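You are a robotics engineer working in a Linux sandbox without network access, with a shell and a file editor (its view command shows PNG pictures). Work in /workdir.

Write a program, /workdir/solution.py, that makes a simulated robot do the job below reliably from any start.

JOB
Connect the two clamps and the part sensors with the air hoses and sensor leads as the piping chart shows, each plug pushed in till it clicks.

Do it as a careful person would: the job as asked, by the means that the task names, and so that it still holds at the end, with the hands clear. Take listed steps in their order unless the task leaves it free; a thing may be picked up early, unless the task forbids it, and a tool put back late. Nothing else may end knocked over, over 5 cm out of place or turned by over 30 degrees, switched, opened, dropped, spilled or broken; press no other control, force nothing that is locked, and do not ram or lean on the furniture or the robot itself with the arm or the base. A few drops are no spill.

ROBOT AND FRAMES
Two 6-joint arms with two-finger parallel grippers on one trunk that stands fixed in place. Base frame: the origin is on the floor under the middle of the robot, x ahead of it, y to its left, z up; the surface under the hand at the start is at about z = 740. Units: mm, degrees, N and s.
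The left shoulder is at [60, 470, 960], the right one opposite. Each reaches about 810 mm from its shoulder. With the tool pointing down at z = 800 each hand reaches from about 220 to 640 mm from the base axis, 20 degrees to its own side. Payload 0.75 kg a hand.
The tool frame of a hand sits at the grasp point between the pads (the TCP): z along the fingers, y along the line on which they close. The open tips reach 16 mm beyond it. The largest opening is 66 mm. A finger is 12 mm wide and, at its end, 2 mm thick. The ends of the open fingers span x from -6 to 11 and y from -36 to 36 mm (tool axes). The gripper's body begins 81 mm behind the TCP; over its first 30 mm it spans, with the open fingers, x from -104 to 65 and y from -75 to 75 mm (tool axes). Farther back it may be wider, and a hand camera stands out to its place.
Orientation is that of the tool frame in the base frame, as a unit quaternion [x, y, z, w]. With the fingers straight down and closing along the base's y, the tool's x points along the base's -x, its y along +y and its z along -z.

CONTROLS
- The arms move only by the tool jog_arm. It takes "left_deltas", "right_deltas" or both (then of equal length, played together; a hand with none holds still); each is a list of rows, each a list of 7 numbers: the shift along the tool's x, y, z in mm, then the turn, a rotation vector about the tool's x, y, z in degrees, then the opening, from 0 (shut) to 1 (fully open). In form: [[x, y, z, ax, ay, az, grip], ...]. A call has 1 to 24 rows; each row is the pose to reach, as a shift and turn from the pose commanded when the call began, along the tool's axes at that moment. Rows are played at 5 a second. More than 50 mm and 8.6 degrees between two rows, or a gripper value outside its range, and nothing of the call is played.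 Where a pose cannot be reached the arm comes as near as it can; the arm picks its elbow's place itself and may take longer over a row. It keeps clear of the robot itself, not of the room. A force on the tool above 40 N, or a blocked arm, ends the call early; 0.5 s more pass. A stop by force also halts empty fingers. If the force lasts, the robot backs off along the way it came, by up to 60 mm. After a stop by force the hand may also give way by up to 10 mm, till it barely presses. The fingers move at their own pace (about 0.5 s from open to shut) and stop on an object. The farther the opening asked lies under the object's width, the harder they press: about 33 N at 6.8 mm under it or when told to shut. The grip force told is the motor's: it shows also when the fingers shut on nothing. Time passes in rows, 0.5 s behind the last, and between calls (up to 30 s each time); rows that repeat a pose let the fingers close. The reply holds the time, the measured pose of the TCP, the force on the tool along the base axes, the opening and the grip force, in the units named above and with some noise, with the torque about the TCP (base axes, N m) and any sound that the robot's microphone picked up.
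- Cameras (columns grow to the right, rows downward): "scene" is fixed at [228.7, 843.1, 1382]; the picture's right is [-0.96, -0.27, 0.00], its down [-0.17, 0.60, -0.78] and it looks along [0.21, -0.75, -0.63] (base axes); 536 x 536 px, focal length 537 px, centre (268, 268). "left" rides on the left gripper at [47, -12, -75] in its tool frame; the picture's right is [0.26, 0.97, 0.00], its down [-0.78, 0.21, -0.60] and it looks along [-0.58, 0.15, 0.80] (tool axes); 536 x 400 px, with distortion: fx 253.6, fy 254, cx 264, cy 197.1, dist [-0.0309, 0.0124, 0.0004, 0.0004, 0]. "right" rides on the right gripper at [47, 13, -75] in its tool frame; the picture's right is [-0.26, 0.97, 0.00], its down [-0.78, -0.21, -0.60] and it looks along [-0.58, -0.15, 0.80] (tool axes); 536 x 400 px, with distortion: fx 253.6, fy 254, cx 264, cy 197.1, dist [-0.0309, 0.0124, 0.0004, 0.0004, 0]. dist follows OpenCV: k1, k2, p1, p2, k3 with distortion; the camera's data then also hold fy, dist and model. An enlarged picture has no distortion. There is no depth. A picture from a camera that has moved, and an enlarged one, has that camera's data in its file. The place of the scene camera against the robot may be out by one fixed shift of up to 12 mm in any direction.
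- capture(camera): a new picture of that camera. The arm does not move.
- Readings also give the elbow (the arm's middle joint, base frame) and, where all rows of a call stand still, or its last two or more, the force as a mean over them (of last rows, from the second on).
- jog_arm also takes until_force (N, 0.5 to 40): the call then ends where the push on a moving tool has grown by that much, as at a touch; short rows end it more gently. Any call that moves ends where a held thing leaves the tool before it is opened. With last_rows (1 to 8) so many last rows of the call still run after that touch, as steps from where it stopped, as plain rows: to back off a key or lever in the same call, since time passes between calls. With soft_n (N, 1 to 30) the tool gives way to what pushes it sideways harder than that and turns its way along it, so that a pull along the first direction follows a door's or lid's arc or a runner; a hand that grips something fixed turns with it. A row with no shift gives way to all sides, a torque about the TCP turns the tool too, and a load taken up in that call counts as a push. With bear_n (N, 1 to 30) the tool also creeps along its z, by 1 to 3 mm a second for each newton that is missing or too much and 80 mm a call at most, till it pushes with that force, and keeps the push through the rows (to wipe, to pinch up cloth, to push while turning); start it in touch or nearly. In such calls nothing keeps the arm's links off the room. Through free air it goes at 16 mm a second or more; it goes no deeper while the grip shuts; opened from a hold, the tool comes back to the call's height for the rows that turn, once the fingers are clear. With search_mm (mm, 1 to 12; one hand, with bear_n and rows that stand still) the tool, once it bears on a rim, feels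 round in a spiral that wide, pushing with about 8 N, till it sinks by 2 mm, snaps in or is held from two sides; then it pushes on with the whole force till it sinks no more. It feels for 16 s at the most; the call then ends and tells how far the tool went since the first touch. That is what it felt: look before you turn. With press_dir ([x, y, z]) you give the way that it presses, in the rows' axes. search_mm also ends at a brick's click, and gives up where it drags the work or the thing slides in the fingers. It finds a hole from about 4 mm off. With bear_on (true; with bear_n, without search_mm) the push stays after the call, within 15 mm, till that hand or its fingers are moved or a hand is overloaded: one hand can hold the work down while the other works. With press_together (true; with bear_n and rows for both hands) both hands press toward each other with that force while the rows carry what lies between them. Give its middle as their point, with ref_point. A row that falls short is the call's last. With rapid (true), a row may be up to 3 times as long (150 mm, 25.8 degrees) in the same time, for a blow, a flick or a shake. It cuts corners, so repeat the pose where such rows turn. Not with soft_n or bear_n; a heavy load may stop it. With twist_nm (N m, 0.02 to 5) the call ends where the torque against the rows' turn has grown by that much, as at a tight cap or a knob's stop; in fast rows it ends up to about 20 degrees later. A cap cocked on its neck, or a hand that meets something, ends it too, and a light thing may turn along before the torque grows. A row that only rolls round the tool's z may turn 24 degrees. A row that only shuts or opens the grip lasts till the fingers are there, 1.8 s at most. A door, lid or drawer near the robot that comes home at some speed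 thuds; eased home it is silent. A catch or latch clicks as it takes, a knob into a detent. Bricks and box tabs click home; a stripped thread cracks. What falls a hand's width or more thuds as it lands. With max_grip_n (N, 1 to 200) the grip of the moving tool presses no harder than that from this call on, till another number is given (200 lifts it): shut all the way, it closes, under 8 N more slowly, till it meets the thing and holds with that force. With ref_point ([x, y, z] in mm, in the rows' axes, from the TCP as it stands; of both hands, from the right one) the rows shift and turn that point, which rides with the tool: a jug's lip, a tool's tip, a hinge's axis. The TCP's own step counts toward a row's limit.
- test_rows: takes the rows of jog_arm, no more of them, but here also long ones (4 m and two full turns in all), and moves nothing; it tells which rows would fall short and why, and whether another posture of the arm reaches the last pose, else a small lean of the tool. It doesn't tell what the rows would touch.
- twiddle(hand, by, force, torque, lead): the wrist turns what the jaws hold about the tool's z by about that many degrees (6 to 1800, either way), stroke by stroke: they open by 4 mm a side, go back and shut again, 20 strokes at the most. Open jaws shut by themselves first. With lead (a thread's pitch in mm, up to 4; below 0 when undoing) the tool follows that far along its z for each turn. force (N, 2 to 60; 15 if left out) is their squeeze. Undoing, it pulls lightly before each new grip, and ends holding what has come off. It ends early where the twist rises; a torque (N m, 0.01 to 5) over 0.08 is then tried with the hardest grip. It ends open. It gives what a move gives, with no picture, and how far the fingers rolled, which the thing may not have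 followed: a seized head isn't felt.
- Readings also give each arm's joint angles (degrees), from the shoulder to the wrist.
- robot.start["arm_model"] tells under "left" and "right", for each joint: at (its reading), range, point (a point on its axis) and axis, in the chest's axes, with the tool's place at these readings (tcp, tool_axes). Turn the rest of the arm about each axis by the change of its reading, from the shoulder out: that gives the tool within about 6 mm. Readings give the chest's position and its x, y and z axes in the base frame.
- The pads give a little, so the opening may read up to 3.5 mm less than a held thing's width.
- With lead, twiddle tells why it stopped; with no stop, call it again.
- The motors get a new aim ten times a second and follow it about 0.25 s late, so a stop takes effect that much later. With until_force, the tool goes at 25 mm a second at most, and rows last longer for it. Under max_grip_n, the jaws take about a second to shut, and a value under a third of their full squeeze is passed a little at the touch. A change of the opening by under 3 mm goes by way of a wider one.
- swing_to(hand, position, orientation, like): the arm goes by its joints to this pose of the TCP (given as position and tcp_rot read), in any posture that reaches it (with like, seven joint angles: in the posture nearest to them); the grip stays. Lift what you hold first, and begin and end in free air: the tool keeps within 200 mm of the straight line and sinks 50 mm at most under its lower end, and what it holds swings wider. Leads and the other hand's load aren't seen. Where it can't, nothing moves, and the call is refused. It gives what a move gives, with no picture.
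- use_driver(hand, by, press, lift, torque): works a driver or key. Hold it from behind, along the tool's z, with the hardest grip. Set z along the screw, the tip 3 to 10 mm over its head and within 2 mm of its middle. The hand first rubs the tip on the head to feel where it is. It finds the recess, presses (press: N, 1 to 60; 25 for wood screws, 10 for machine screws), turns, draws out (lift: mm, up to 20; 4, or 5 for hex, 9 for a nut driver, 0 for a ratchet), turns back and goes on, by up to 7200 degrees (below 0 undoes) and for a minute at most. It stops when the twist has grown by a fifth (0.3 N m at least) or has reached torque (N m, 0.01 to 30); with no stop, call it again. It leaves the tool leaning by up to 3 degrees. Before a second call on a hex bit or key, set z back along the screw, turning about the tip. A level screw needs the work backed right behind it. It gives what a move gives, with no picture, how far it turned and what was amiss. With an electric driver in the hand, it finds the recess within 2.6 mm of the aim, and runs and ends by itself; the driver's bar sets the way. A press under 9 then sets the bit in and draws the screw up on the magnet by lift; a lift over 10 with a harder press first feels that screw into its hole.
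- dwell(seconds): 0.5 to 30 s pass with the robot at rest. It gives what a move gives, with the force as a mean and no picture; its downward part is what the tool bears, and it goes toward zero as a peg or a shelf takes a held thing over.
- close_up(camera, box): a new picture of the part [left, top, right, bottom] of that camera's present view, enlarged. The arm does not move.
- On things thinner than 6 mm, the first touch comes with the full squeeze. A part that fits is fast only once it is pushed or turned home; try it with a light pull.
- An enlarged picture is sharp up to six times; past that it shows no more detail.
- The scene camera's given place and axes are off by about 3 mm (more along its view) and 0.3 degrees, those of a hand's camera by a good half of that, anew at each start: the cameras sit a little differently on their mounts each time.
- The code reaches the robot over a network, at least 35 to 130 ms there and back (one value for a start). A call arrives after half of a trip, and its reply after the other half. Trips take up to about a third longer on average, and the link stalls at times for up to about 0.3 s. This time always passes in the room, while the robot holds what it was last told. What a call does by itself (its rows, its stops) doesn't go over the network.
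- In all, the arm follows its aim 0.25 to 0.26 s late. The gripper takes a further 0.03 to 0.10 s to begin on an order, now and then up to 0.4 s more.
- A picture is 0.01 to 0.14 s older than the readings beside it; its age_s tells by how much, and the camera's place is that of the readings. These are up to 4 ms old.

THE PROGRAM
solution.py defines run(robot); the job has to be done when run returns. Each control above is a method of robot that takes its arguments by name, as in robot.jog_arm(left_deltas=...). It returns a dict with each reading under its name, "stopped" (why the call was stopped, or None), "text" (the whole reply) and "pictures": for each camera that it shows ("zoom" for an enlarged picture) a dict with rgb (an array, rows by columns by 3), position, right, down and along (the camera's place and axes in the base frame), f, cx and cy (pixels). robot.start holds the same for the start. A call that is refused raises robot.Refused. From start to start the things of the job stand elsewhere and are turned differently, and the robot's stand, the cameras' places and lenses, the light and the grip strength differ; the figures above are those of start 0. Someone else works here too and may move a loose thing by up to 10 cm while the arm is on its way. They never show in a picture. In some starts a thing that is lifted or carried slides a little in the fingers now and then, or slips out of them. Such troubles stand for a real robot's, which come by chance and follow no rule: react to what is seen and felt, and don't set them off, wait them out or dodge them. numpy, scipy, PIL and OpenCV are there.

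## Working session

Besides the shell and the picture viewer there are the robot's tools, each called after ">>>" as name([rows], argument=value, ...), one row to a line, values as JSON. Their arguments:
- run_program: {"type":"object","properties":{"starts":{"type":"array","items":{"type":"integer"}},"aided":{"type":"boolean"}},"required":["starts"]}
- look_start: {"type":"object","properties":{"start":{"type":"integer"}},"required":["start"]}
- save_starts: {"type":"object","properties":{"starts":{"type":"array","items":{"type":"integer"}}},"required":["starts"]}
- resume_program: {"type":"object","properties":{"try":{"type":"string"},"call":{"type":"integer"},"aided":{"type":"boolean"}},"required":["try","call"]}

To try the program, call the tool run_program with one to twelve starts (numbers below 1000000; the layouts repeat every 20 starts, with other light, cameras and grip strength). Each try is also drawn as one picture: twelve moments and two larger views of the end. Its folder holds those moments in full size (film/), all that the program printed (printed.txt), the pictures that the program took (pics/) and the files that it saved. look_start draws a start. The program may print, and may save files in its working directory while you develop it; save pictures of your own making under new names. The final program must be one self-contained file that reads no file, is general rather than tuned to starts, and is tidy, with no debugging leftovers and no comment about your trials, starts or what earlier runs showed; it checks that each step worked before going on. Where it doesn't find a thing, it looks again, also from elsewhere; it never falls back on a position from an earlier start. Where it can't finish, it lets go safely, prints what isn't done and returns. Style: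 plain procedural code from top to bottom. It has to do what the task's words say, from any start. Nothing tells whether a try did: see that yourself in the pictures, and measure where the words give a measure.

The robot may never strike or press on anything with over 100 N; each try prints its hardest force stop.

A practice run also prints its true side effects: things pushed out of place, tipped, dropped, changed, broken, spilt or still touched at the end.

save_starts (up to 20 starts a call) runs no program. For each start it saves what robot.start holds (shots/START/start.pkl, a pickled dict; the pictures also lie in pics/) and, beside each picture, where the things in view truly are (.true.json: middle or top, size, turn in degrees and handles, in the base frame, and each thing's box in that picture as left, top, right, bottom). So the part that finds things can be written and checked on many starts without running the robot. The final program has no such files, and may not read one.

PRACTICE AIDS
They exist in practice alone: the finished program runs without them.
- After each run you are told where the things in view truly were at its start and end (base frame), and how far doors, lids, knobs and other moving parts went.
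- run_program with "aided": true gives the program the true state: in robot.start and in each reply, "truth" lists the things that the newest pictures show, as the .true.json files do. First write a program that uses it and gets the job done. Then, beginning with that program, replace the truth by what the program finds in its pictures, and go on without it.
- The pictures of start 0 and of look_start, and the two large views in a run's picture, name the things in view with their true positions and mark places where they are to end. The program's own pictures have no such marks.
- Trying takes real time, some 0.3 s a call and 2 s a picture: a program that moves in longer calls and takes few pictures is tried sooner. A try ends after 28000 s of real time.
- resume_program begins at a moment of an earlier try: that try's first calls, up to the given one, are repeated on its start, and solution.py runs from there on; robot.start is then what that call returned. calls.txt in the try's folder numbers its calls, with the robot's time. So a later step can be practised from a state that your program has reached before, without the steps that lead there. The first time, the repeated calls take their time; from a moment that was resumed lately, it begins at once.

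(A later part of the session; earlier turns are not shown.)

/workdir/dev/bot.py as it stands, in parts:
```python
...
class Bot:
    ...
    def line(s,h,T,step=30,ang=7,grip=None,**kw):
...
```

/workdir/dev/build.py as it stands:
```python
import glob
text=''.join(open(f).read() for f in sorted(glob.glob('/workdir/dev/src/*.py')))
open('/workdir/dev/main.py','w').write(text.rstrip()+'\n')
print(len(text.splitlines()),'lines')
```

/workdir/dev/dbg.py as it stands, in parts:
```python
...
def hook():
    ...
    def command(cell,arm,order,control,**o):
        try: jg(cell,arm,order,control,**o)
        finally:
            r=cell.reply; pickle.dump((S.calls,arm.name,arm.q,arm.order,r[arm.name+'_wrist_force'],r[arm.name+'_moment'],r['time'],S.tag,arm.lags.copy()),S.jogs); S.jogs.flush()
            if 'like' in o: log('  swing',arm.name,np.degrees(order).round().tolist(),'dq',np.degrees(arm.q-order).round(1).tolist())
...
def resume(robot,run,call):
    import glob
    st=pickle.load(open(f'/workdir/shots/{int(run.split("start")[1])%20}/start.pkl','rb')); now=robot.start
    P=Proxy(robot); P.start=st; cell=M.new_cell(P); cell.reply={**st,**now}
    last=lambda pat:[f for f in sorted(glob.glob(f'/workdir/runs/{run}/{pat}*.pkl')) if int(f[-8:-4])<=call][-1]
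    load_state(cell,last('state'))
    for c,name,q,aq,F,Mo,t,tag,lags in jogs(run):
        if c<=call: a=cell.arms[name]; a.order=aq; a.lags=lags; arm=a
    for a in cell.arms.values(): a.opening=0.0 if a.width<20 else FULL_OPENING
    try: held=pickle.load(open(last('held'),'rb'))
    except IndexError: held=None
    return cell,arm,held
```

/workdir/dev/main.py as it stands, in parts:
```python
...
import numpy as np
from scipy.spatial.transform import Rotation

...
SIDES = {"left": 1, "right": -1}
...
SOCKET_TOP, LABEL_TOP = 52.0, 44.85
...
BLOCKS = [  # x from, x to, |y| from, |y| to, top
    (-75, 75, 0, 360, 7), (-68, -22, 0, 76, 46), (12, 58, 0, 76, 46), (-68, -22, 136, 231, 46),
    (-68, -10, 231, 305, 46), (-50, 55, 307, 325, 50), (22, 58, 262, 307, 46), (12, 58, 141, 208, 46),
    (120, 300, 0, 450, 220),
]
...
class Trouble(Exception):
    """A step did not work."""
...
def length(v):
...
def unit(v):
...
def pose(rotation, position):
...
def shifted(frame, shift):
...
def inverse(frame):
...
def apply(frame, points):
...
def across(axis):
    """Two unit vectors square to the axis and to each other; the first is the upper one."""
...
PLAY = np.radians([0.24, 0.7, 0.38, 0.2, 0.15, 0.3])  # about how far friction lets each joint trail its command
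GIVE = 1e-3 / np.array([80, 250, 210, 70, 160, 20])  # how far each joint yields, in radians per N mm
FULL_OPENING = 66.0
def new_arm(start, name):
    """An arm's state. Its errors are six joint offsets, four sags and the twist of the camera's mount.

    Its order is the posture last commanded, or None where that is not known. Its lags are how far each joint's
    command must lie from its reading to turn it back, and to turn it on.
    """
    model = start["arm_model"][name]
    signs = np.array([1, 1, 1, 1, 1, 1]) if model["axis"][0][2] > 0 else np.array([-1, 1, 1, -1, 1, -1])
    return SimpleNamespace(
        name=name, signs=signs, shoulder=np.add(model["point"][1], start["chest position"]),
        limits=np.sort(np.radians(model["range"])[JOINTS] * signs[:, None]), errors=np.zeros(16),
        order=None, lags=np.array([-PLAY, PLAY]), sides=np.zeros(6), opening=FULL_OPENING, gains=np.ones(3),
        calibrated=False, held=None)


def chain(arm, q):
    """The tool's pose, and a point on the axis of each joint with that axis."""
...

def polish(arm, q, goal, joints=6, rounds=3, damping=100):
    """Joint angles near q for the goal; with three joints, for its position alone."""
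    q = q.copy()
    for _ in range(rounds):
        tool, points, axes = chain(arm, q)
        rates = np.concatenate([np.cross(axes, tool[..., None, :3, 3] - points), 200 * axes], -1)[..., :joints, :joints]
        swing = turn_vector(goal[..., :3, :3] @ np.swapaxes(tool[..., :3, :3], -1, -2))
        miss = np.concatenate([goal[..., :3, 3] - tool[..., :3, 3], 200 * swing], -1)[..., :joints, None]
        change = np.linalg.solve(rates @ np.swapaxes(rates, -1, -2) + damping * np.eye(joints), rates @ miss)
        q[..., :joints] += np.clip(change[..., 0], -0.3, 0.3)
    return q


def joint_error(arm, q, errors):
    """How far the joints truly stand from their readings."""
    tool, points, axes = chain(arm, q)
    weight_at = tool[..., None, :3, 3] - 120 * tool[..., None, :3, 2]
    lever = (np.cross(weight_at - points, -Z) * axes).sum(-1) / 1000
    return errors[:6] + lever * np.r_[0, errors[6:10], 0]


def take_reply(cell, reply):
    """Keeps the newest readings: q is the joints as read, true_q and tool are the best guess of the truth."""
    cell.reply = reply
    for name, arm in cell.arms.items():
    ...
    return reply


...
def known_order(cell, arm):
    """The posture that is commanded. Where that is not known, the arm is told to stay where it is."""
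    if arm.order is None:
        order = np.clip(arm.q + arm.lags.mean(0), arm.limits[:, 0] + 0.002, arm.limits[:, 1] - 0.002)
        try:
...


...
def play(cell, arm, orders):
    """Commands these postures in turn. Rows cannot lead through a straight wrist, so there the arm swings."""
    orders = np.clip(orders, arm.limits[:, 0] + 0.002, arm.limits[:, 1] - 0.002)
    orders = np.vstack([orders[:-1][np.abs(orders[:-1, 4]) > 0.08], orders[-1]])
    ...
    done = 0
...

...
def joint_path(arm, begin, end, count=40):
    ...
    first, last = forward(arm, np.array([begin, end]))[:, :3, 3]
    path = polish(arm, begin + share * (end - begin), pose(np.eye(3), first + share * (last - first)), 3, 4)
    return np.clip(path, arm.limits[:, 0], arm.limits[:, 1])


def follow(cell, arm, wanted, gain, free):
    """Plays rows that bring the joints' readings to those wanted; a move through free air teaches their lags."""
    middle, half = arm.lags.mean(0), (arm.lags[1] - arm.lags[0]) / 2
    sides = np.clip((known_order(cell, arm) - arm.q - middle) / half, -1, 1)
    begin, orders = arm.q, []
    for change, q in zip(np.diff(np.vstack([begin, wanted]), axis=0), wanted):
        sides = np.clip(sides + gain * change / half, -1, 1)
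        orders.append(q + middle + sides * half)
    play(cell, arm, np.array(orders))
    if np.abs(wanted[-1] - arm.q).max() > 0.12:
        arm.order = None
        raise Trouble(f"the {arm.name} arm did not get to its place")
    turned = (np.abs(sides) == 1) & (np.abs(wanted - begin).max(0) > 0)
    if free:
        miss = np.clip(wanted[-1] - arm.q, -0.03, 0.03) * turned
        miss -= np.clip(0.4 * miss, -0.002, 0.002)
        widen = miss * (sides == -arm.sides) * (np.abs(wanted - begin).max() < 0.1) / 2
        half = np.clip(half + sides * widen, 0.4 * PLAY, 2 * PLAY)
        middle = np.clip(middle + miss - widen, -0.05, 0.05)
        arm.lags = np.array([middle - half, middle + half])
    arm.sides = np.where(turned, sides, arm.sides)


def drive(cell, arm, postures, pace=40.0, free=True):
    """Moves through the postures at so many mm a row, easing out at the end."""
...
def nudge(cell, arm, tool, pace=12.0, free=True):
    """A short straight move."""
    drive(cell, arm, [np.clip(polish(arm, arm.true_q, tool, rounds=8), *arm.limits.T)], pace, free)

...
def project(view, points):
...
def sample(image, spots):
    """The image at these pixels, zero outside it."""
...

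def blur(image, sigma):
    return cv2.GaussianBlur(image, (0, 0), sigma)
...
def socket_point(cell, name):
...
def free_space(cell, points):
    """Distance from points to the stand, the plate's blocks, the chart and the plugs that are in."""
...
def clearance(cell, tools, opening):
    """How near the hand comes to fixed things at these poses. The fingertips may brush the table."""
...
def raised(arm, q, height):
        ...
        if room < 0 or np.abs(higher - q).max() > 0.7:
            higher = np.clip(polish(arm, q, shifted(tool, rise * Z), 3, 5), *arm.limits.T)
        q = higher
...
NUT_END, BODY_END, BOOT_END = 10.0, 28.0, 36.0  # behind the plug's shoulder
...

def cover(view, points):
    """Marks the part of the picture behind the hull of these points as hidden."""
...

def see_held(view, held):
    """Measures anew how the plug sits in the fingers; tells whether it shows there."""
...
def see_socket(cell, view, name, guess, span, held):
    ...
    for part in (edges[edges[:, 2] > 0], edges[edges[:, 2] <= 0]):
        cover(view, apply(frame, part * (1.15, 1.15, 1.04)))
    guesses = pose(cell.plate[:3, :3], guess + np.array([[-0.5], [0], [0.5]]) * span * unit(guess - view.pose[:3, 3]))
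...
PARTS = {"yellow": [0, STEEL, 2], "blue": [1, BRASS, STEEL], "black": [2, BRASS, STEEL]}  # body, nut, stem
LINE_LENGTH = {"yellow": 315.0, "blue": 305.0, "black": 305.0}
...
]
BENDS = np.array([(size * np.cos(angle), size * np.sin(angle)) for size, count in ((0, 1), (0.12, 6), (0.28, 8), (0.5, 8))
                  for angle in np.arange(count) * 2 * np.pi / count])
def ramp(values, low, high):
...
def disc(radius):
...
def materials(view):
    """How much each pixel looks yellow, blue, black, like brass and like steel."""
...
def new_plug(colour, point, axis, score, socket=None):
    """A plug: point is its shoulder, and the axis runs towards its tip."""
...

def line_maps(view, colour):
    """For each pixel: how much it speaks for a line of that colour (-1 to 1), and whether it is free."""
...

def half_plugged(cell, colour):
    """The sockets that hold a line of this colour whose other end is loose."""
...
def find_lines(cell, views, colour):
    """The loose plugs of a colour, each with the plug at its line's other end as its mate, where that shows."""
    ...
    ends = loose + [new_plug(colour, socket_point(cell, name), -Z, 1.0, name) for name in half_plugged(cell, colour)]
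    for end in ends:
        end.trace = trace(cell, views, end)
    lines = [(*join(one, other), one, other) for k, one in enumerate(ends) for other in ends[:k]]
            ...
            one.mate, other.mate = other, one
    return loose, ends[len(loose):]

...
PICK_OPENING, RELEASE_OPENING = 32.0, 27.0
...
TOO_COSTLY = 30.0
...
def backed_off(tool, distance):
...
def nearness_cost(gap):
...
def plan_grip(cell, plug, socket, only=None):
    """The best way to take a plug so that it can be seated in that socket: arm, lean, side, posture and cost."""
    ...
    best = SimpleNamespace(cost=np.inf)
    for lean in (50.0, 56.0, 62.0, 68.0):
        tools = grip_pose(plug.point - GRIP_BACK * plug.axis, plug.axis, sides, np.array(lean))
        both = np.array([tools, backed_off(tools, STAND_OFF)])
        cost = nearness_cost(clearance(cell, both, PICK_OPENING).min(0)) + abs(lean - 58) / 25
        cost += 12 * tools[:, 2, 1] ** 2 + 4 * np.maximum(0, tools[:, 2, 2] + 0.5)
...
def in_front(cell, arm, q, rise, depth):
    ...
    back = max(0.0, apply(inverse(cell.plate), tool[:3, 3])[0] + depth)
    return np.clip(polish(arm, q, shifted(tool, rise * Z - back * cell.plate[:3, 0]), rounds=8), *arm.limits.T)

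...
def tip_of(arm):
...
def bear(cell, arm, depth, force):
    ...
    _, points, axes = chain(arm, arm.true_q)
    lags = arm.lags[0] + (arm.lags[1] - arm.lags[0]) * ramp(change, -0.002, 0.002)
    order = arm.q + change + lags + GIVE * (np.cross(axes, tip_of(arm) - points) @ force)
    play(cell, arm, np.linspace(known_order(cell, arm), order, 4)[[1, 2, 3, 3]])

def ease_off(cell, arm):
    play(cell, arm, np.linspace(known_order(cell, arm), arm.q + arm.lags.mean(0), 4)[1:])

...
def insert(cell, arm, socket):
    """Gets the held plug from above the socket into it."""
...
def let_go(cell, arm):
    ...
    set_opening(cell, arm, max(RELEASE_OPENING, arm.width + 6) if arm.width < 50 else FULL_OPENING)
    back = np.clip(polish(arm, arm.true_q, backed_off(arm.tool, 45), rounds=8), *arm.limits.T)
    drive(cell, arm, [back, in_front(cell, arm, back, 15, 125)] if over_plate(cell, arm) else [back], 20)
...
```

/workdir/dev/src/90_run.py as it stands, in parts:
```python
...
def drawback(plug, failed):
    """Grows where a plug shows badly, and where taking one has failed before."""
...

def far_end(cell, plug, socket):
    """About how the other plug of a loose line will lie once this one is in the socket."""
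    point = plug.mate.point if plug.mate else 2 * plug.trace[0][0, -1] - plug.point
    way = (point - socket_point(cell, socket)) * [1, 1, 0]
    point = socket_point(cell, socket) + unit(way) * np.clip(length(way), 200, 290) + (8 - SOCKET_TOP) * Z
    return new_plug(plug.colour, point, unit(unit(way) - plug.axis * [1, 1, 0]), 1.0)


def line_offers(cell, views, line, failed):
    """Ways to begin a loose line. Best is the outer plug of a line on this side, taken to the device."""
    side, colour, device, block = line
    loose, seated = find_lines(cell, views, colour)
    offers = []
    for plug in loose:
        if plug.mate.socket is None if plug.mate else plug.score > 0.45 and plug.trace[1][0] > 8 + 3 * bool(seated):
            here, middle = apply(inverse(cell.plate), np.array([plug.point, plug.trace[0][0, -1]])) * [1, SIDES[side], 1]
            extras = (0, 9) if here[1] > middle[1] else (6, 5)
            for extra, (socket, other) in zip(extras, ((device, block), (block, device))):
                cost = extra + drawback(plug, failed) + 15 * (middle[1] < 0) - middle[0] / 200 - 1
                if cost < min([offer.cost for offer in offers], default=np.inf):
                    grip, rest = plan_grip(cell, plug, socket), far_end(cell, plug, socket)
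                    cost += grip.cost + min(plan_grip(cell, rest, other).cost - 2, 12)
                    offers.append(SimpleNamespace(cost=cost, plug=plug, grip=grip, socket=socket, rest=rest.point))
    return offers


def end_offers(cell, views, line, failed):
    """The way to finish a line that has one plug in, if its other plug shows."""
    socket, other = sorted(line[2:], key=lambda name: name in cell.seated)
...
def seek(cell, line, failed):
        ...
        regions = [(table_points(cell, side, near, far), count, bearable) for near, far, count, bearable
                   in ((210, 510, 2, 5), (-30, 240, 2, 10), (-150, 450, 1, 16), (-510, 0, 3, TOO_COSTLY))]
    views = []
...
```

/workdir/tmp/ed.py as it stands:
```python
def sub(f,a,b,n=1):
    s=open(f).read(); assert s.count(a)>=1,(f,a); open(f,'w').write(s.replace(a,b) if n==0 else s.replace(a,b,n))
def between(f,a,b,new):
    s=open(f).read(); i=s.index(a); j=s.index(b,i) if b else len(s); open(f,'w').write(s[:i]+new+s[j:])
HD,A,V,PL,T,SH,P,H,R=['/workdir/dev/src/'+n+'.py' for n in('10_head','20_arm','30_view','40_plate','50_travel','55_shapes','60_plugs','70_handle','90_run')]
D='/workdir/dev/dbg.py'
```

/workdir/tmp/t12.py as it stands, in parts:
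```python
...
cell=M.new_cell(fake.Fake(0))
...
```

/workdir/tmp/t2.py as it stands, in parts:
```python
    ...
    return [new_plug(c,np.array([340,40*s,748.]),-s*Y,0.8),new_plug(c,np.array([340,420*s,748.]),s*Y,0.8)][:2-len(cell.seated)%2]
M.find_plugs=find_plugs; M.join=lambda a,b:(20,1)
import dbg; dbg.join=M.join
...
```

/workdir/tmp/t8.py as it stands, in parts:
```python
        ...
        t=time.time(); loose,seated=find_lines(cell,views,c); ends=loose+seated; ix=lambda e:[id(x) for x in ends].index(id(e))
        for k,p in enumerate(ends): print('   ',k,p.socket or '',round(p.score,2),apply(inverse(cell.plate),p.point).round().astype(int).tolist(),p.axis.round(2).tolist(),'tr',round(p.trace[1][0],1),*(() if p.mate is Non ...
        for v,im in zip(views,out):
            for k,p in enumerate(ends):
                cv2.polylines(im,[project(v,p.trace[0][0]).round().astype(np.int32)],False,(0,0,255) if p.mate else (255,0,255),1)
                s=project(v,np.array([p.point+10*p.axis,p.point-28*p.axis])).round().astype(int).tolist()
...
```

```bash
cd /workdir; sed -i 's/out\[:4\]/out[4:]/' tmp/t12.py; python3 tmp/t12.py; python3 - <<'E'
import sys; sys.path.insert(0,'tmp')
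from ed import *
between(A,"PLAY = ","GIVE = ",'''PLAY = np.radians([0.27, 0.15, 0.2, 0.2, 0.15, 0.3])  # about how far friction lets each joint trail its command
STICK = np.radians([0, 1.3, 0.9, 0, 0, 0])  # how much farther, for each metre of the hand's lever about the joint
DROOP = np.radians([0, 2.6, 1.7, 6, 2, 0])  # how far each joint sinks from its command, for each metre of that lever
''')
between(A,"    Its order is the posture",'    """\n    model',"    Its order is the posture last commanded, or None where that is not known. Bias and play correct its slack.\n")
sub(A,"order=None, lags=np.array([-PLAY, PLAY]), sides=np.zeros(6), opening=FULL_OPENING, gains=np.ones(3),\n        calibrated=False, held=None)",
"order=None, bias=np.zeros(6), play=np.ones(6), sides=np.zeros(6), opening=FULL_OPENING, gains=np.ones(3),\n        calibrated=False, held=None)")
between(A,"def joint_error","def take_reply",'''def levers(arm, q):
    """The lever of the hand's weight about each joint, in metres."""
    tool, points, axes = chain(arm, q)
    weight_at = tool[..., None, :3, 3] - 120 * tool[..., None, :3, 2]
    return (np.cross(weight_at - points, -Z) * axes).sum(-1) / 1000


def joint_error(arm, q, errors):
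    """How far the joints truly stand from their readings."""
    return errors[:6] + levers(arm, q) * np.r_[0, errors[6:10], 0]


def slack(arm, q):
    """The commands that leave the joints where they are: their middle from the readings, and half their range."""
    lever = levers(arm, q)
    return arm.bias - DROOP * lever, arm.play * (PLAY + STICK * np.abs(lever))


''')
sub(A,"order = np.clip(arm.q + arm.lags.mean(0), arm.limits[:, 0] + 0.002, arm.limits[:, 1] - 0.002)","order = within_limits(arm, arm.q + slack(arm, arm.q)[0])")
sub(A,"orders = np.clip(orders, arm.limits[:, 0] + 0.002, arm.limits[:, 1] - 0.002)","orders = within_limits(arm, orders)")
sub(A,"def polish(",'''def within_limits(arm, q):
    return np.clip(q, arm.limits[:, 0] + 0.002, arm.limits[:, 1] - 0.002)


def polish(''')
sub(A,"        q[..., :joints] += np.clip(change[..., 0], -0.3, 0.3)\n    return q","        q[..., :joints] += np.clip(change[..., 0], -0.3, 0.3)\n    return within_limits(arm, q)")
sub(A,'''    path = polish(arm, begin + share * (end - begin), pose(np.eye(3), first + share * (last - first)), 3, 4)
    return np.clip(path, arm.limits[:, 0], arm.limits[:, 1])''','''    return polish(arm, begin + share * (end - begin), pose(np.eye(3), first + share * (last - first)), 3, 4)''')
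sub(A,"def polish(arm, q, goal, joints=6, rounds=3, damping=100):","def polish(arm, q, goal, joints=6, rounds=8, damping=100):")
sub(A,"[np.clip(polish(arm, arm.true_q, tool, rounds=8), *arm.limits.T)]","[polish(arm, arm.true_q, tool)]")
between(A,"def follow","def drive",'''def follow(cell, arm, wanted, gain, free):
    """Plays rows that bring the joints' readings to those wanted; a move through free air teaches their slack."""
    order = known_order(cell, arm)
    path = np.vstack([arm.q, wanted])
    middles, halves = slack(arm, path)
    sides = [np.clip((order - arm.q - middles[0]) / halves[0], -1, 1)]
    for change, half in zip(np.diff(path, axis=0), halves):
        sides.append(np.clip(sides[-1] + gain * change / half, -1, 1))
    play(cell, arm, (path + middles + np.array(sides) * halves)[1:])
    if np.abs(wanted[-1] - arm.q).max() > 0.12:
        arm.order = None
        raise Trouble(f"the {arm.name} arm did not get to its place")
    side, ways = sides[-1], np.abs(wanted - path[0]).max(0)
    turned = (np.abs(side) == 1) & (ways > 0)
    if free:
        miss = np.clip(wanted[-1] - arm.q, -0.02, 0.02) * turned
        miss -= np.clip(0.4 * miss, -0.002, 0.002)
        widen = miss * (side == -arm.sides) * (ways.max() < 0.1) / 2
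        arm.play = np.clip(arm.play * (1 + side * widen / halves[-1]), 0.4, 2)
        arm.bias = np.clip(arm.bias + miss - widen, -0.04, 0.04)
    arm.sides = np.where(turned, side, arm.sides)


''')
sub(T,"higher = np.clip(polish(arm, q, shifted(tool, rise * Z), 3, 5), *arm.limits.T)","higher = polish(arm, q, shifted(tool, rise * Z), 3, 5)")
sub(H,"np.clip(polish(arm, q, shifted(tool, rise * Z - back * cell.plate[:3, 0]), rounds=8), *arm.limits.T)","polish(arm, q, shifted(tool, rise * Z - back * cell.plate[:3, 0]))")
sub(H,"np.clip(polish(arm, arm.true_q, backed_off(arm.tool, 45), rounds=8), *arm.limits.T)","polish(arm, arm.true_q, backed_off(arm.tool, 45))")
sub(H,", rounds=8)",")",0)
sub(H,'''    lags = arm.lags[0] + (arm.lags[1] - arm.lags[0]) * ramp(change, -0.002, 0.002)
    order = arm.q + change + lags + GIVE * (np.cross(axes, tip_of(arm) - points) @ force)
''','''    middle, half = slack(arm, arm.q)
    lead = middle + half * np.clip(change / 0.002, -1, 1) + GIVE * (np.cross(axes, tip_of(arm) - points) @ force)
    order = arm.q + change + lead
''')
sub(H,"arm.q + arm.lags.mean(0), 4)","arm.q + slack(arm, arm.q)[0], 4)")
sub(H,"cost = nearness_cost(clearance(cell, both, PICK_OPENING).min(0)) + abs(lean - 58) / 25","gap = np.minimum(clearance(cell, tools, PICK_OPENING), clearance(cell, both[1], FULL_OPENING) - 5)\n        cost = nearness_cost(gap) + abs(lean - 58) / 25")
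sub(H,"for lean in (50.0, 56.0, 62.0, 68.0):","for lean in (50.0, 56.0, 62.0, 68.0, 73.0):")
sub(D,"arm.lags.copy()","(arm.bias,arm.play)")
sub(D,"a.lags=lags","a.bias,a.play=lags")

# tracing
sub(P,"for size, count in ((0, 1), (0.12, 6), (0.28, 8), (0.5, 8))","for size, count in ((0, 1), (0.12, 6), (0.28, 8), (0.55, 10))")
between(P,"def line_maps","def half_plugged",'''def line_maps(cell, view, colour):
    """For each pixel: how much it speaks for a line of that colour (-1 to 1), and whether it is free.

    The want of a line counts for less where a block may hide it.
    """
    own = materials(view)[..., PARTS[colour][0]]
    broad = cv2.morphologyEx(own, cv2.MORPH_OPEN, disc(9))
    thin = blur(cv2.dilate(own - broad, disc(1)), 1.3)
    least = 0.6 * np.delete(materials(view)[..., :3], PARTS[colour][0], 2).max(2) - 1
    for x0, x1, y0, y1, top in BLOCKS[1:-1]:
        for side in (1, -1):
            corners = np.array([(x, side * y, z) for x in (x0, x1) for y in (y0, y1) for z in (7, top)])
            fill_hull(least, view, apply(cell.plate, corners), -0.4)
    return np.dstack([np.maximum(2 * thin - 1 + broad, least) * view.free, view.free])


def trace(cell, views, maps, plug):
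    """Follows a line from a plug in steps of a thirtieth of its length.

    Gives, for some counts of steps, the places and directions at which it may have arrived and their scores.
    """
    step, stages = LINE_LENGTH[plug.colour] / 30, {}
    points, ways, scores = (plug.point - BOOT_END * plug.axis)[None], -plug.axis[None], np.zeros(1)
    for count in range(1, max(STAGES) + 1):
        ways = unit(ways[:, None] + BENDS @ np.stack(across(ways), 1)).reshape(-1, 3)
        points = np.repeat(points, len(BENDS), 0) + step * ways
        both = np.array([points, points - step / 2 * ways])
        votes, seen = sum(sample(image, project(view, both)).mean(0) for view, image in zip(views, maps)).T
        scores = (scores[:, None] - 1.1 * length(BENDS) ** 1.5).ravel() + votes / np.maximum(seen, 1.6)
        height = points[:, 2] - cell.place[2]
        scores -= 0.3 * np.maximum(0, -height) + 0.01 * np.maximum(0, height - 150)
        order = np.argsort(-scores)
        _, first = np.unique((points[order] // 4) @ [1e6, 1e3, 1], return_index=True)
        kept = order[np.sort(first)[:400]]
        points, ways, scores = stages[count] = points[kept], ways[kept], scores[kept]
    return stages


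def join(one, other):
    """How well the best line between two traced plugs shows, less twice its shortfall against their own courses."""
    worths = []
    for count in STAGES:
        (points, ways, scores), (far_points, far_ways, far_scores) = one.trace[count], other.trace[30 - count]
        gaps, kinks = cdist(points, far_points, "sqeuclidean"), cdist(ways, -far_ways, "sqeuclidean")
        score = (scores[:, None] + far_scores - gaps / 15 ** 2 - 2 * kinks).max()
        worths.append(score - 2 * (scores[0] + far_scores[0] - score))
    return max(worths)


''')
sub(P,"BENDS = ","STAGES = (9, 15, 21)\nBENDS = ")
between(P,"    for end in ends:\n        end.trace","    return loose, ends",'''    maps = [line_maps(cell, view, colour) for view in views]
    for end in ends:
        end.trace = trace(cell, views, maps, end)
        end.middle, _, end.course = (column[0] for column in end.trace[15])
    lines = [(join(one, other), one, other) for k, one in enumerate(ends) for other in ends[:k]
             if length(one.point - other.point) < LINE_LENGTH[colour] + 2 * BOOT_END + 15]
    for worth, one, other in sorted(lines, key=lambda line: -line[0] - 20 * line[1].score * line[2].score):
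        if worth > 11 and one.mate is None and other.mate is None:
            one.mate, other.mate = other, one
''')
sub(HD,"from scipy.spatial.transform","from scipy.spatial.distance import cdist\nfrom scipy.spatial.transform")
between(SH,"def cover(","def see_held","")
sub(SH,"cover(view, apply(frame, part * (1.15, 1.15, 1.04)))","fill_hull(view.free, view, apply(frame, part * (1.15, 1.15, 1.04)), 0)")
sub(V,"def blur(",'''def fill_hull(image, view, points, value):
    """Fills the part of the image that the hull of these points covers, if they lie ahead of the camera."""
    if apply(inverse(view.pose), points)[:, 2].min() > 20:
        corners = project(view, points).clip(-2000, 2000).round().astype(np.int32)
        cv2.fillConvexPoly(image, cv2.convexHull(corners), value)


def blur(''')
between(R,"def far_end","def end_offers",'''def far_end(cell, plug, socket):
    """About how the other plug of a loose line will lie once this one is in the socket."""
    way = ((plug.mate.point if plug.mate else 2 * plug.middle - plug.point) - socket_point(cell, socket)) * [1, 1, 0]
    point = socket_point(cell, socket) + unit(way) * np.clip(length(way), 170, 278) + (9 - SOCKET_TOP) * Z
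    return new_plug(plug.colour, point, unit(unit(way) - 0.2 * Z), 1.0)


def line_offers(cell, views, line, failed):
    """Ways to begin a loose line. Best is one on this side whose other plug will come to lie clear and in reach."""
    side, colour, device, block = line
    loose, seated = find_lines(cell, views, colour)
    offers = []
    for plug in loose:
        if plug.mate.socket is None if plug.mate else plug.score > 0.45 and plug.course > 8 + 3 * bool(seated):
            middle = apply(inverse(cell.plate), plug.middle)
            for extra, socket, other in ((0, device, block), (1, block, device)):
                rest = far_end(cell, plug, socket)
                cost = extra + drawback(plug, failed) + 15 * (middle[1] * SIDES[side] < 0) + 0.5 * (plug.mate is None)
                cost += np.interp(free_space(cell, rest.point + 15 * Z), (0, 25, 60), (5, 2.5, 0))
                cost += np.interp(length((rest.point - socket_point(cell, socket))[:2]), (170, 220), (1.5, 0))
                if cost + 1 < min([offer.cost for offer in offers], default=np.inf):
                    grip = plan_grip(cell, plug, socket)
                    cost += grip.cost + min(plan_grip(cell, rest, other).cost - 2, 12)
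                    offers.append(SimpleNamespace(cost=cost, plug=plug, grip=grip, socket=socket, rest=rest.point))
    return offers


''')
sub(R,"in ((210, 510, 2, 5), (-30, 240, 2, 10), (-150, 450, 1, 16), (-510, 0, 3, TOO_COSTLY))]","in ((-30, 510, 3, 6), (-30, 510, 1, 12), (-150, 450, 1, 16), (-510, 0, 3, TOO_COSTLY))]")
sub(D,"round(p.trace[1][0],1),*(() if p.mate is None else ('mate',ix(p.mate),np.round(join(p,p.mate),1))))","round(p.course,1),*(() if p.mate is None else ('mate',ix(p.mate),round(join(p,p.mate),1))),*[(ix(o),round(w,1)) for o in ends if o is not p and o is not p.mate for w in [join(p,o)] if w>0])")
sub('tmp/t8.py',"round(p.trace[1][0],1),*(() if p.mate is None else ('mate',ix(p.mate),np.round(join(p,p.mate),1))))","round(p.course,1),*(() if p.mate is None else ('mate',ix(p.mate),round(join(p,p.mate),1))),*[(ix(o),round(float(w),1)) for o in ends if o is not p and o is not p.mate for w in [join(p,o)] if w>-5])")
sub('tmp/t8.py',"project(v,p.trace[0][0])","project(v,np.array([p.trace[k][0][0] for k in range(1,16)]))")
sub('tmp/t2.py',"M.join=lambda a,b:(20,1)","M.join=lambda a,b:20")
E
python3 dev/build.py; time python3 tmp/t8.py 4 021_start2:44,45,46 021_start2:44,45,46,47,48,49,50 021_start7:21,22 021_start7:21,22,23 021_start0:17,18 021_start0:26,27
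```

```text
0 l [-0.1   0.15 -3.8  -2.95] 0.16 | [-0.13  0.34] 0.19
0 r [-0.04  0.21 -2.08 -1.06] 0.15 | [0.3  0.04] 0.15
1 l [-0.    0.27 -4.59 -2.36] 0.09 | [-0.06  0.24] 0.15
1 r [-0.07  0.16 -0.88  4.08] 0.13 | [0.06 0.33] 0.21
2 l [-0.06  0.1  -3.84  0.63] 0.17 | [0.01 0.29] 0.17
2 r [ -0.32   0.33 -14.77 -10.08] 0.03 | [0.2  0.14] 0.13
7 l [-0.01  0.05 -5.62  4.41] 0.13 | [-0.01  0.3 ] 0.12
7 r [ -0.14   0.27 -74.32 -75.87] 0.06 | [0.02 0.27] 0.17
9 l [-0.09  0.18 -6.68 -4.57] 0.07 | [-0.19  0.21] 0.22
9 r [-0.07  0.21 -2.73 -0.54] 0.09 | [0.13 0.28] 0.25
12 l [-0.04 -0.06 -0.1   6.47] 0.21 | [-0.05  0.33] 0.10
12 r [ 0.08  0.06 -2.55  2.59] 0.12 | [0.13 0.23] 0.16
[ 0.    0.24  0.13 -0.04 -0.04  0.  ] [0.   0.6  0.34 0.05 0.07 0.  ]
1544 lines
021_start2:44,45,46 [54, 334, 318] ['left PART', 'B', 'right PART', 'C', 'left ARM']
    0 left ARM 1.0 [-40, 265, 52] [-0.0, -0.0, -1.0] tr 9.3
021_start2:44,45,46,47,48,49,50 [54, 334, 318, 184, 67, 68, 264] ['left PART', 'B', 'right PART', 'C', 'left ARM']
    0  0.73 [-220, 316, 9] [-0.95, 0.31, -0.02] tr 12.1 mate 1 19.0
    1 left ARM 1.0 [-40, 265, 52] [-0.0, -0.0, -1.0] tr 7.2 mate 0 19.0
021_start7:21,22 [358, 263] ['left PART']
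    0  0.82 [-176, -19, 9] [0.03, 1.0, -0.01] tr 9.0
    1  0.78 [-164, 30, 8] [0.03, -1.0, -0.09] tr 13.5
    2  0.77 [-96, -6, 9] [0.01, 1.0, -0.04] tr 13.7
    3  0.77 [-147, 75, 10] [-1.0, -0.06, 0.01] tr 5.1 mate 5 14.1
    4  0.26 [32, 58, 53] [0.92, -0.36, -0.17] tr 3.4
    5 left PART 1.0 [40, 162, 52] [-0.0, -0.0, -1.0] tr 10.3 mate 3 14.1
021_start7:21,22,23 [358, 263, 297] ['left PART']
    0  0.83 [-95, -6, 7] [-0.01, 1.0, -0.02] tr 13.4
    1  0.82 [-176, -19, 9] [0.04, 1.0, -0.02] tr 10.8
    2  0.82 [-164, 30, 8] [0.0, -1.0, -0.02] tr 13.5
    3  0.81 [-146, 77, 9] [-1.0, -0.01, 0.0] tr 4.9 mate 4 15.0
    4 left PART 1.0 [40, 162, 52] [-0.0, -0.0, -1.0] tr 10.6 mate 3 15.0
021_start0:17,18 [138, 232] ['left PART']
    0  0.85 [-92, -114, 9] [0.33, 0.94, -0.02] tr 7.8
    1  0.84 [-199, -9, 9] [-0.03, 1.0, -0.04] tr 8.6
    2  0.83 [-103, 96, 9] [-0.97, 0.13, -0.21] tr 7.8 mate 4 16.3
    3  0.73 [-122, 9, 11] [0.17, -0.85, -0.5] tr 10.8
    4 left PART 1.0 [40, 162, 52] [-0.0, -0.0, -1.0] tr 10.1 mate 2 16.3
021_start0:26,27 [81, 0] ['left PART', 'B']
    0  0.76 [-109, -382, 6] [0.4, -0.89, -0.22] tr 13.7 (1, 9.7) (2, 1.0)
    1  0.75 [-216, -478, 7] [-0.34, -0.94, -0.04] tr 14.0 mate 2 28.0 (0, 9.7)
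    2  0.68 [-92, -116, 11] [0.31, 0.95, 0.07] tr 14.1 mate 1 28.0 (0, 1.0)
    3  0.47 [-122, 9, 12] [0.27, 0.13, -0.95] tr 7.6
    4  0.25 [-57, -245, 50] [0.34, 0.88, -0.33] tr 3.8
real	0m21.772s
user	0m18.284s
sys	0m0.519s
```

```bash
cd /workdir; ls; ls dev dev/src tmp | head -100; wc -l dev/src/*.py; cat solution.py
```

```text
dev
pics
runs
shots
solution.py
start0
tmp
dev:
__pycache__
aided012.py
ba.py
ba2.py
ba3.py
bot.py
build.py
cal1.py
cal2.py
cal3.py
dbg.py
dims.py
dims2.py
dims3.py
exp015.py
exp016.py
exp019.py
exp020.py
fake.py
fric.py
kin.py
main.py
plan009.py
plate.py
reach.py
rect.py
src
src_019

dev/src:
10_head.py
20_arm.py
30_view.py
40_plate.py
50_travel.py
55_shapes.py
60_plugs.py
70_handle.py
90_run.py

tmp:
a.png
b.png
cal009.pkl
cal010.pkl
charts.py
dims_hose.pkl
dims_sensor.pkl
dry
ed.py
mont.py
pk.py
plan009.pkl
plugfits.pkl
poses004.pkl
scenes0.png
scenes12.png
scenes18.png
scenes6.png
t1.py
t10.py
t11.py
t12.py
t2.py
t3.py
t4.py
t5.py
t6.py
t7.py
t8.py
t9.py
v.py
vn.py
  100 dev/src/10_head.py
  221 dev/src/20_arm.py
  111 dev/src/30_view.py
  156 dev/src/40_plate.py
  157 dev/src/50_travel.py
  147 dev/src/55_shapes.py
  232 dev/src/60_plugs.py
  275 dev/src/70_handle.py
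  145 dev/src/90_run.py
 1544 total
import sys; sys.path.insert(0,'/workdir/dev')
from dbg import *
def run(robot): full(robot,560)
```

```bash
cd /workdir; cat dev/src/10_head.py dev/src/20_arm.py
```

```text
"""Pipes the clamp test plate: finds each line, takes its plugs one by one and clicks them into their sockets."""
from types import SimpleNamespace

import cv2
import numpy as np
from scipy.spatial.distance import cdist
from scipy.spatial.transform import Rotation

X, Y, Z = np.eye(3)
TABLE = 740.0
SIDES = {"left": 1, "right": -1}

# The piping chart: side of the plate, colour of the line, socket at the device, socket at the middle block.
CHART = [
    ("left", "yellow", "left PART", "B"), ("right", "yellow", "right PART", "C"),
    ("left", "yellow", "left ARM", "A"), ("right", "yellow", "right ARM", "D"),
    ("left", "blue", "left SHUT", "1"), ("right", "blue", "right SHUT", "3"),
    ("left", "black", "left OPEN", "2"), ("right", "black", "right OPEN", "4"),
]

# The plate in its own frame: x away from the robot, y to the left, z up from the table.
SOCKET_TOP, LABEL_TOP = 52.0, 44.85
SOCKETS = {
    "1": (-40, 54), "2": (-40, 18), "3": (-40, -18), "4": (-40, -54),
    "A": (40, 54), "B": (40, 18), "C": (40, -18), "D": (40, -54),
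    "left SHUT": (-40, 157), "left OPEN": (-40, 210), "left ARM": (-40, 265), "left PART": (40, 162),
    "right SHUT": (-40, -157), "right OPEN": (-40, -210), "right ARM": (-40, -265), "right PART": (40, -162),
}
SOCKET_COLOUR = {socket: line[1] for line in CHART for socket in line[2:]}
BLOCKS = [  # x from, x to, |y| from, |y| to, top
    (-75, 75, 0, 360, 7), (-68, -22, 0, 76, 46), (12, 58, 0, 76, 46), (-68, -22, 136, 231, 46),
    (-68, -10, 231, 305, 46), (-50, 55, 307, 325, 50), (22, 58, 262, 307, 46), (12, 58, 141, 208, 46),
    (120, 300, 0, 450, 220),
]
STAND = (-300, 191, -900, 900, 838)


class Trouble(Exception):
    """A step did not work."""


# ---------------------------------------------------------------- geometry

def length(v):
    return np.linalg.norm(v, axis=-1)


def unit(v):
    return v / (length(v)[..., None] + 1e-12)


def turn(vector):
    vector = np.asarray(vector, float)
    return Rotation.from_rotvec(vector.reshape(-1, 3)).as_matrix().reshape(vector.shape + (3,))


def turn_vector(matrix):
    return Rotation.from_matrix(matrix.reshape(-1, 3, 3)).as_rotvec().reshape(matrix.shape[:-1])


def pose(rotation, position):
    frame = np.zeros(np.broadcast_shapes(np.shape(rotation)[:-2], np.shape(position)[:-1]) + (4, 4))
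    frame[..., :3, :3], frame[..., :3, 3], frame[..., 3, 3] = rotation, position, 1
    return frame


def shifted(frame, shift):
    return pose(frame[..., :3, :3], frame[..., :3, 3] + shift)


def inverse(frame):
    return np.linalg.inv(frame)


def apply(frame, points):
    return points @ frame[:3, :3].T + frame[:3, 3]


def twist(frame):
    return np.concatenate([turn_vector(frame[..., :3, :3]), frame[..., :3, 3]], -1)


def untwist(vector):
    return pose(turn(vector[..., :3]), vector[..., 3:])


def across(axis):
    """Two unit vectors square to the axis and to each other; the first is the upper one."""
    level = unit(np.cross(axis, Z + 1e-3 * X))
    return np.cross(level, axis), level


def attitude(heading, lean):
    """The tool pointing down, leant by so many degrees towards a heading."""
    return turn(np.radians(heading) * Z) @ turn(np.radians(180 - lean) * Y)


def median(values):
    return float(np.median(values)) if np.size(values) else 0.0


# ---------------------------------------------------------------- arms

JOINTS = [0, 1, 3, 4, 5, 6]
AXES = np.array([Z, Y, Y, Z, Y, Z])
LINKS = np.array([[0, 0, 0], [59.55, 0, 300], [0, 0, 300], [0, 0, 0], [0, 0, 0], [0, 0, 199.7]])
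PLAY = np.radians([0.27, 0.15, 0.2, 0.2, 0.15, 0.3])  # about how far friction lets each joint trail its command
STICK = np.radians([0, 1.3, 0.9, 0, 0, 0])  # how much farther, for each metre of the hand's lever about the joint
DROOP = np.radians([0, 2.6, 1.7, 6, 2, 0])  # how far each joint sinks from its command, for each metre of that lever
GIVE = 1e-3 / np.array([80, 250, 210, 70, 160, 20])  # how far each joint yields, in radians per N mm
FULL_OPENING = 66.0


def new_arm(start, name):
    """An arm's state. Its errors are six joint offsets, four sags and the twist of the camera's mount.

    Its order is the posture last commanded, or None where that is not known. Bias and play correct its slack.
    """
    model = start["arm_model"][name]
    signs = np.array([1, 1, 1, 1, 1, 1]) if model["axis"][0][2] > 0 else np.array([-1, 1, 1, -1, 1, -1])
    return SimpleNamespace(
        name=name, signs=signs, shoulder=np.add(model["point"][1], start["chest position"]),
        limits=np.sort(np.radians(model["range"])[JOINTS] * signs[:, None]), errors=np.zeros(16),
        order=None, bias=np.zeros(6), play=np.ones(6), sides=np.zeros(6), opening=FULL_OPENING, gains=np.ones(3),
        calibrated=False, held=None)


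def chain(arm, q):
    """The tool's pose, and a point on the axis of each joint with that axis."""
    turns = turn(q[..., None] * AXES)
    rotation, point = np.eye(3), arm.shoulder + 0 * q[..., :3]
    points, axes = [], []
    for joint in range(6):
        rotation = rotation @ turns[..., joint, :, :]
        points.append(point)
        axes.append(rotation @ AXES[joint])
        point = point + rotation @ LINKS[joint]
    return pose(rotation, point), np.stack(points, -2), np.stack(axes, -2)


def forward(arm, q):
    return chain(arm, q)[0]


def backward(arm, tool, branch):
    """Joint angles for tool poses with the wrist bent one way or the other, and the room left to the limits."""
    to_wrist = tool[..., :3, 3] - LINKS[5, 2] * tool[..., :3, 2] - arm.shoulder
    yaw = np.arctan2(to_wrist[..., 1], to_wrist[..., 0])
    reach, upper, fore = length(to_wrist), length(LINKS[1]), LINKS[2, 2]
    slope = np.arccos(to_wrist[..., 2] / reach)
    rise = np.arccos(np.clip((upper ** 2 + reach ** 2 - fore ** 2) / (2 * upper * reach), -1, 1))
    fall = np.arccos(np.clip((fore ** 2 + reach ** 2 - upper ** 2) / (2 * fore * reach), -1, 1))
    shoulder, forearm = slope - rise - np.arctan2(LINKS[1, 0], LINKS[1, 2]), slope + fall
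    wrist = np.swapaxes(turn(yaw[..., None] * Z) @ turn(forearm[..., None] * Y), -1, -2) @ tool[..., :3, :3]
    q = np.stack([yaw, shoulder, forearm - shoulder,
                  np.arctan2(branch * wrist[..., 1, 2], branch * wrist[..., 0, 2]),
                  branch * np.arccos(np.clip(wrist[..., 2, 2], -1, 1)),
                  np.arctan2(branch * wrist[..., 2, 1], -branch * wrist[..., 2, 0])], -1)
    room = np.degrees(np.minimum(q - arm.limits[:, 0], arm.limits[:, 1] - q)).min(-1)
    return q, np.minimum(room, (upper + fore - 4 - reach) / 2)


def within_limits(arm, q):
    return np.clip(q, arm.limits[:, 0] + 0.002, arm.limits[:, 1] - 0.002)


def polish(arm, q, goal, joints=6, rounds=8, damping=100):
    """Joint angles near q for the goal; with three joints, for its position alone."""
    q = q.copy()
    for _ in range(rounds):
        tool, points, axes = chain(arm, q)
        rates = np.concatenate([np.cross(axes, tool[..., None, :3, 3] - points), 200 * axes], -1)[..., :joints, :joints]
        swing = turn_vector(goal[..., :3, :3] @ np.swapaxes(tool[..., :3, :3], -1, -2))
        miss = np.concatenate([goal[..., :3, 3] - tool[..., :3, 3], 200 * swing], -1)[..., :joints, None]
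        change = np.linalg.solve(rates @ np.swapaxes(rates, -1, -2) + damping * np.eye(joints), rates @ miss)
        q[..., :joints] += np.clip(change[..., 0], -0.3, 0.3)
    return within_limits(arm, q)


def levers(arm, q):
    """The lever of the hand's weight about each joint, in metres."""
    tool, points, axes = chain(arm, q)
    weight_at = tool[..., None, :3, 3] - 120 * tool[..., None, :3, 2]
    return (np.cross(weight_at - points, -Z) * axes).sum(-1) / 1000


def joint_error(arm, q, errors):
    """How far the joints truly stand from their readings."""
    return errors[:6] + levers(arm, q) * np.r_[0, errors[6:10], 0]


def slack(arm, q):
    """The commands that leave the joints where they are: their middle from the readings, and half their range."""
    lever = levers(arm, q)
    return arm.bias - DROOP * lever, arm.play * (PLAY + STICK * np.abs(lever))


def take_reply(cell, reply):
    """Keeps the newest readings: q is the joints as read, true_q and tool are the best guess of the truth."""
    cell.reply = reply
    for name, arm in cell.arms.items():
        read = pose(Rotation.from_quat(reply[name + "_tcp_rot"]).as_matrix(), reply[name + "_position"])
        arm.q = polish(arm, np.radians(reply[name + "_joint angles"])[JOINTS] * arm.signs, read, 6, 1, 2e4)
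        arm.true_q = arm.q + joint_error(arm, arm.q, arm.errors)
        arm.tool = forward(arm, arm.true_q)
        arm.width = reply[name + "_opening"]
    return reply


def command(cell, arm, order, control, **arguments):
    """One call that moves an arm and, if all goes well, leaves it commanded to that posture."""
    try:
        reply = take_reply(cell, control(**arguments))
    except cell.robot.Refused as refusal:
        raise Trouble(f"a move was refused: {refusal}")
    cell.sounds += str(reply.get("heard"))
    arm.order = None if reply["stopped"] else order
    if reply["stopped"]:
        raise Trouble(f"the {arm.name} arm was stopped: {reply['stopped']}")


def swing(cell, arm, order):
    """Commands a posture outright."""
    tool = forward(arm, order)
    command(cell, arm, order, cell.robot.swing_to, hand=arm.name, position=tool[:3, 3].tolist(),
            orientation=Rotation.from_matrix(tool[:3, :3]).as_quat().tolist(),
            like=np.insert(np.degrees(order) * arm.signs, 2, 0).tolist())


def known_order(cell, arm):
    """The posture that is commanded. Where that is not known, the arm is told to stay where it is."""
    if arm.order is None:
        order = within_limits(arm, arm.q + slack(arm, arm.q)[0])
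        try:
            swing(cell, arm, order)
        except Trouble:
            arm.order = order
    return arm.order


def jog(cell, arm, orders):
    """Commands these postures in turn by rows, with more rows between those that lie too far apart."""
    path = [known_order(cell, arm)]
    for order in orders:
        step = twist(inverse(forward(arm, path[-1])) @ forward(arm, order))
        parts = int(max(length(step[3:]) / 47, np.degrees(length(step[:3])) / 8)) + 1
        path += list(np.linspace(path[-1], order, parts + 1)[1:])
    for first in range(1, len(path), 24):
        part = np.array(path[first:first + 24])
        steps = twist(inverse(forward(arm, arm.order)) @ forward(arm, part))
        rows = np.c_[steps[:, 3:], np.degrees(steps[:, :3]), np.full(len(steps), arm.opening / FULL_OPENING)]
        command(cell, arm, part[-1], cell.robot.jog_arm, **{arm.name + "_deltas": rows.tolist()})


def play(cell, arm, orders):
    """Commands these postures in turn. Rows cannot lead through a straight wrist, so there the arm swings."""
    orders = within_limits(arm, orders)
    orders = np.vstack([orders[:-1][np.abs(orders[:-1, 4]) > 0.08], orders[-1]])
    bends = np.r_[known_order(cell, arm)[4], orders[:, 4]]
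    done = 0
    for at in np.flatnonzero(bends[1:] * bends[:-1] < 0.012):
        jog(cell, arm, orders[done:at])
        swing(cell, arm, orders[at])
        done = at + 1
    jog(cell, arm, orders[done:])


def set_opening(cell, arm, opening):
    arm.opening = opening
    jog(cell, arm, [known_order(cell, arm)] * 2)


def joint_path(arm, begin, end, count=40):
    """From one posture to another: the wrist's joints turn evenly while the TCP keeps to the straight line."""
    share = np.linspace(0, 1, count + 1)[1:, None]
    first, last = forward(arm, np.array([begin, end]))[:, :3, 3]
    return polish(arm, begin + share * (end - begin), pose(np.eye(3), first + share * (last - first)), 3, 4)


def follow(cell, arm, wanted, gain, free):
    """Plays rows that bring the joints' readings to those wanted; a move through free air teaches their slack."""
    order = known_order(cell, arm)
    path = np.vstack([arm.q, wanted])
    middles, halves = slack(arm, path)
    sides = [np.clip((order - arm.q - middles[0]) / halves[0], -1, 1)]
    for change, half in zip(np.diff(path, axis=0), halves):
        sides.append(np.clip(sides[-1] + gain * change / half, -1, 1))
    play(cell, arm, (path + middles + np.array(sides) * halves)[1:])
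    if np.abs(wanted[-1] - arm.q).max() > 0.12:
        arm.order = None
        raise Trouble(f"the {arm.name} arm did not get to its place")
    side, ways = sides[-1], np.abs(wanted - path[0]).max(0)
    turned = (np.abs(side) == 1) & (ways > 0)
    if free:
        miss = np.clip(wanted[-1] - arm.q, -0.02, 0.02) * turned
        miss -= np.clip(0.4 * miss, -0.002, 0.002)
        widen = miss * (side == -arm.sides) * (ways.max() < 0.1) / 2
        arm.play = np.clip(arm.play * (1 + side * widen / halves[-1]), 0.4, 2)
        arm.bias = np.clip(arm.bias + miss - widen, -0.04, 0.04)
    arm.sides = np.where(turned, side, arm.sides)


def drive(cell, arm, postures, pace=40.0, free=True):
    """Moves through the postures at so many mm a row, easing out at the end."""
    stops = [arm.true_q] + list(postures)
    path = np.vstack([stops[0]] + [joint_path(arm, a, b) for a, b in zip(stops, stops[1:])])
    steps = twist(inverse(forward(arm, path[:-1])) @ forward(arm, path[1:]))
    cost = np.maximum.reduce([length(steps[:, 3:]) / pace, np.degrees(length(steps[:, :3])) / 7,
                              np.degrees(np.abs(np.diff(path, axis=0))).max(1) / 14])
    done = np.r_[0, np.cumsum(cost + 1e-9)]
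    brake = min(done[-1], 0.6)
    marks = np.r_[np.linspace(0, done[-1] - brake, int(np.ceil(done[-1] - brake)) + 1)[1:],
                  done[-1] - brake * np.array([0.45, 0.15, 0])]
    wanted = np.stack([np.interp(marks, done, joint) for joint in path.T], 1)
    follow(cell, arm, wanted - joint_error(arm, wanted, arm.errors), 6, free)


def nudge(cell, arm, tool, pace=12.0, free=True):
    """A short straight move."""
    drive(cell, arm, [polish(arm, arm.true_q, tool)], pace, free)
```

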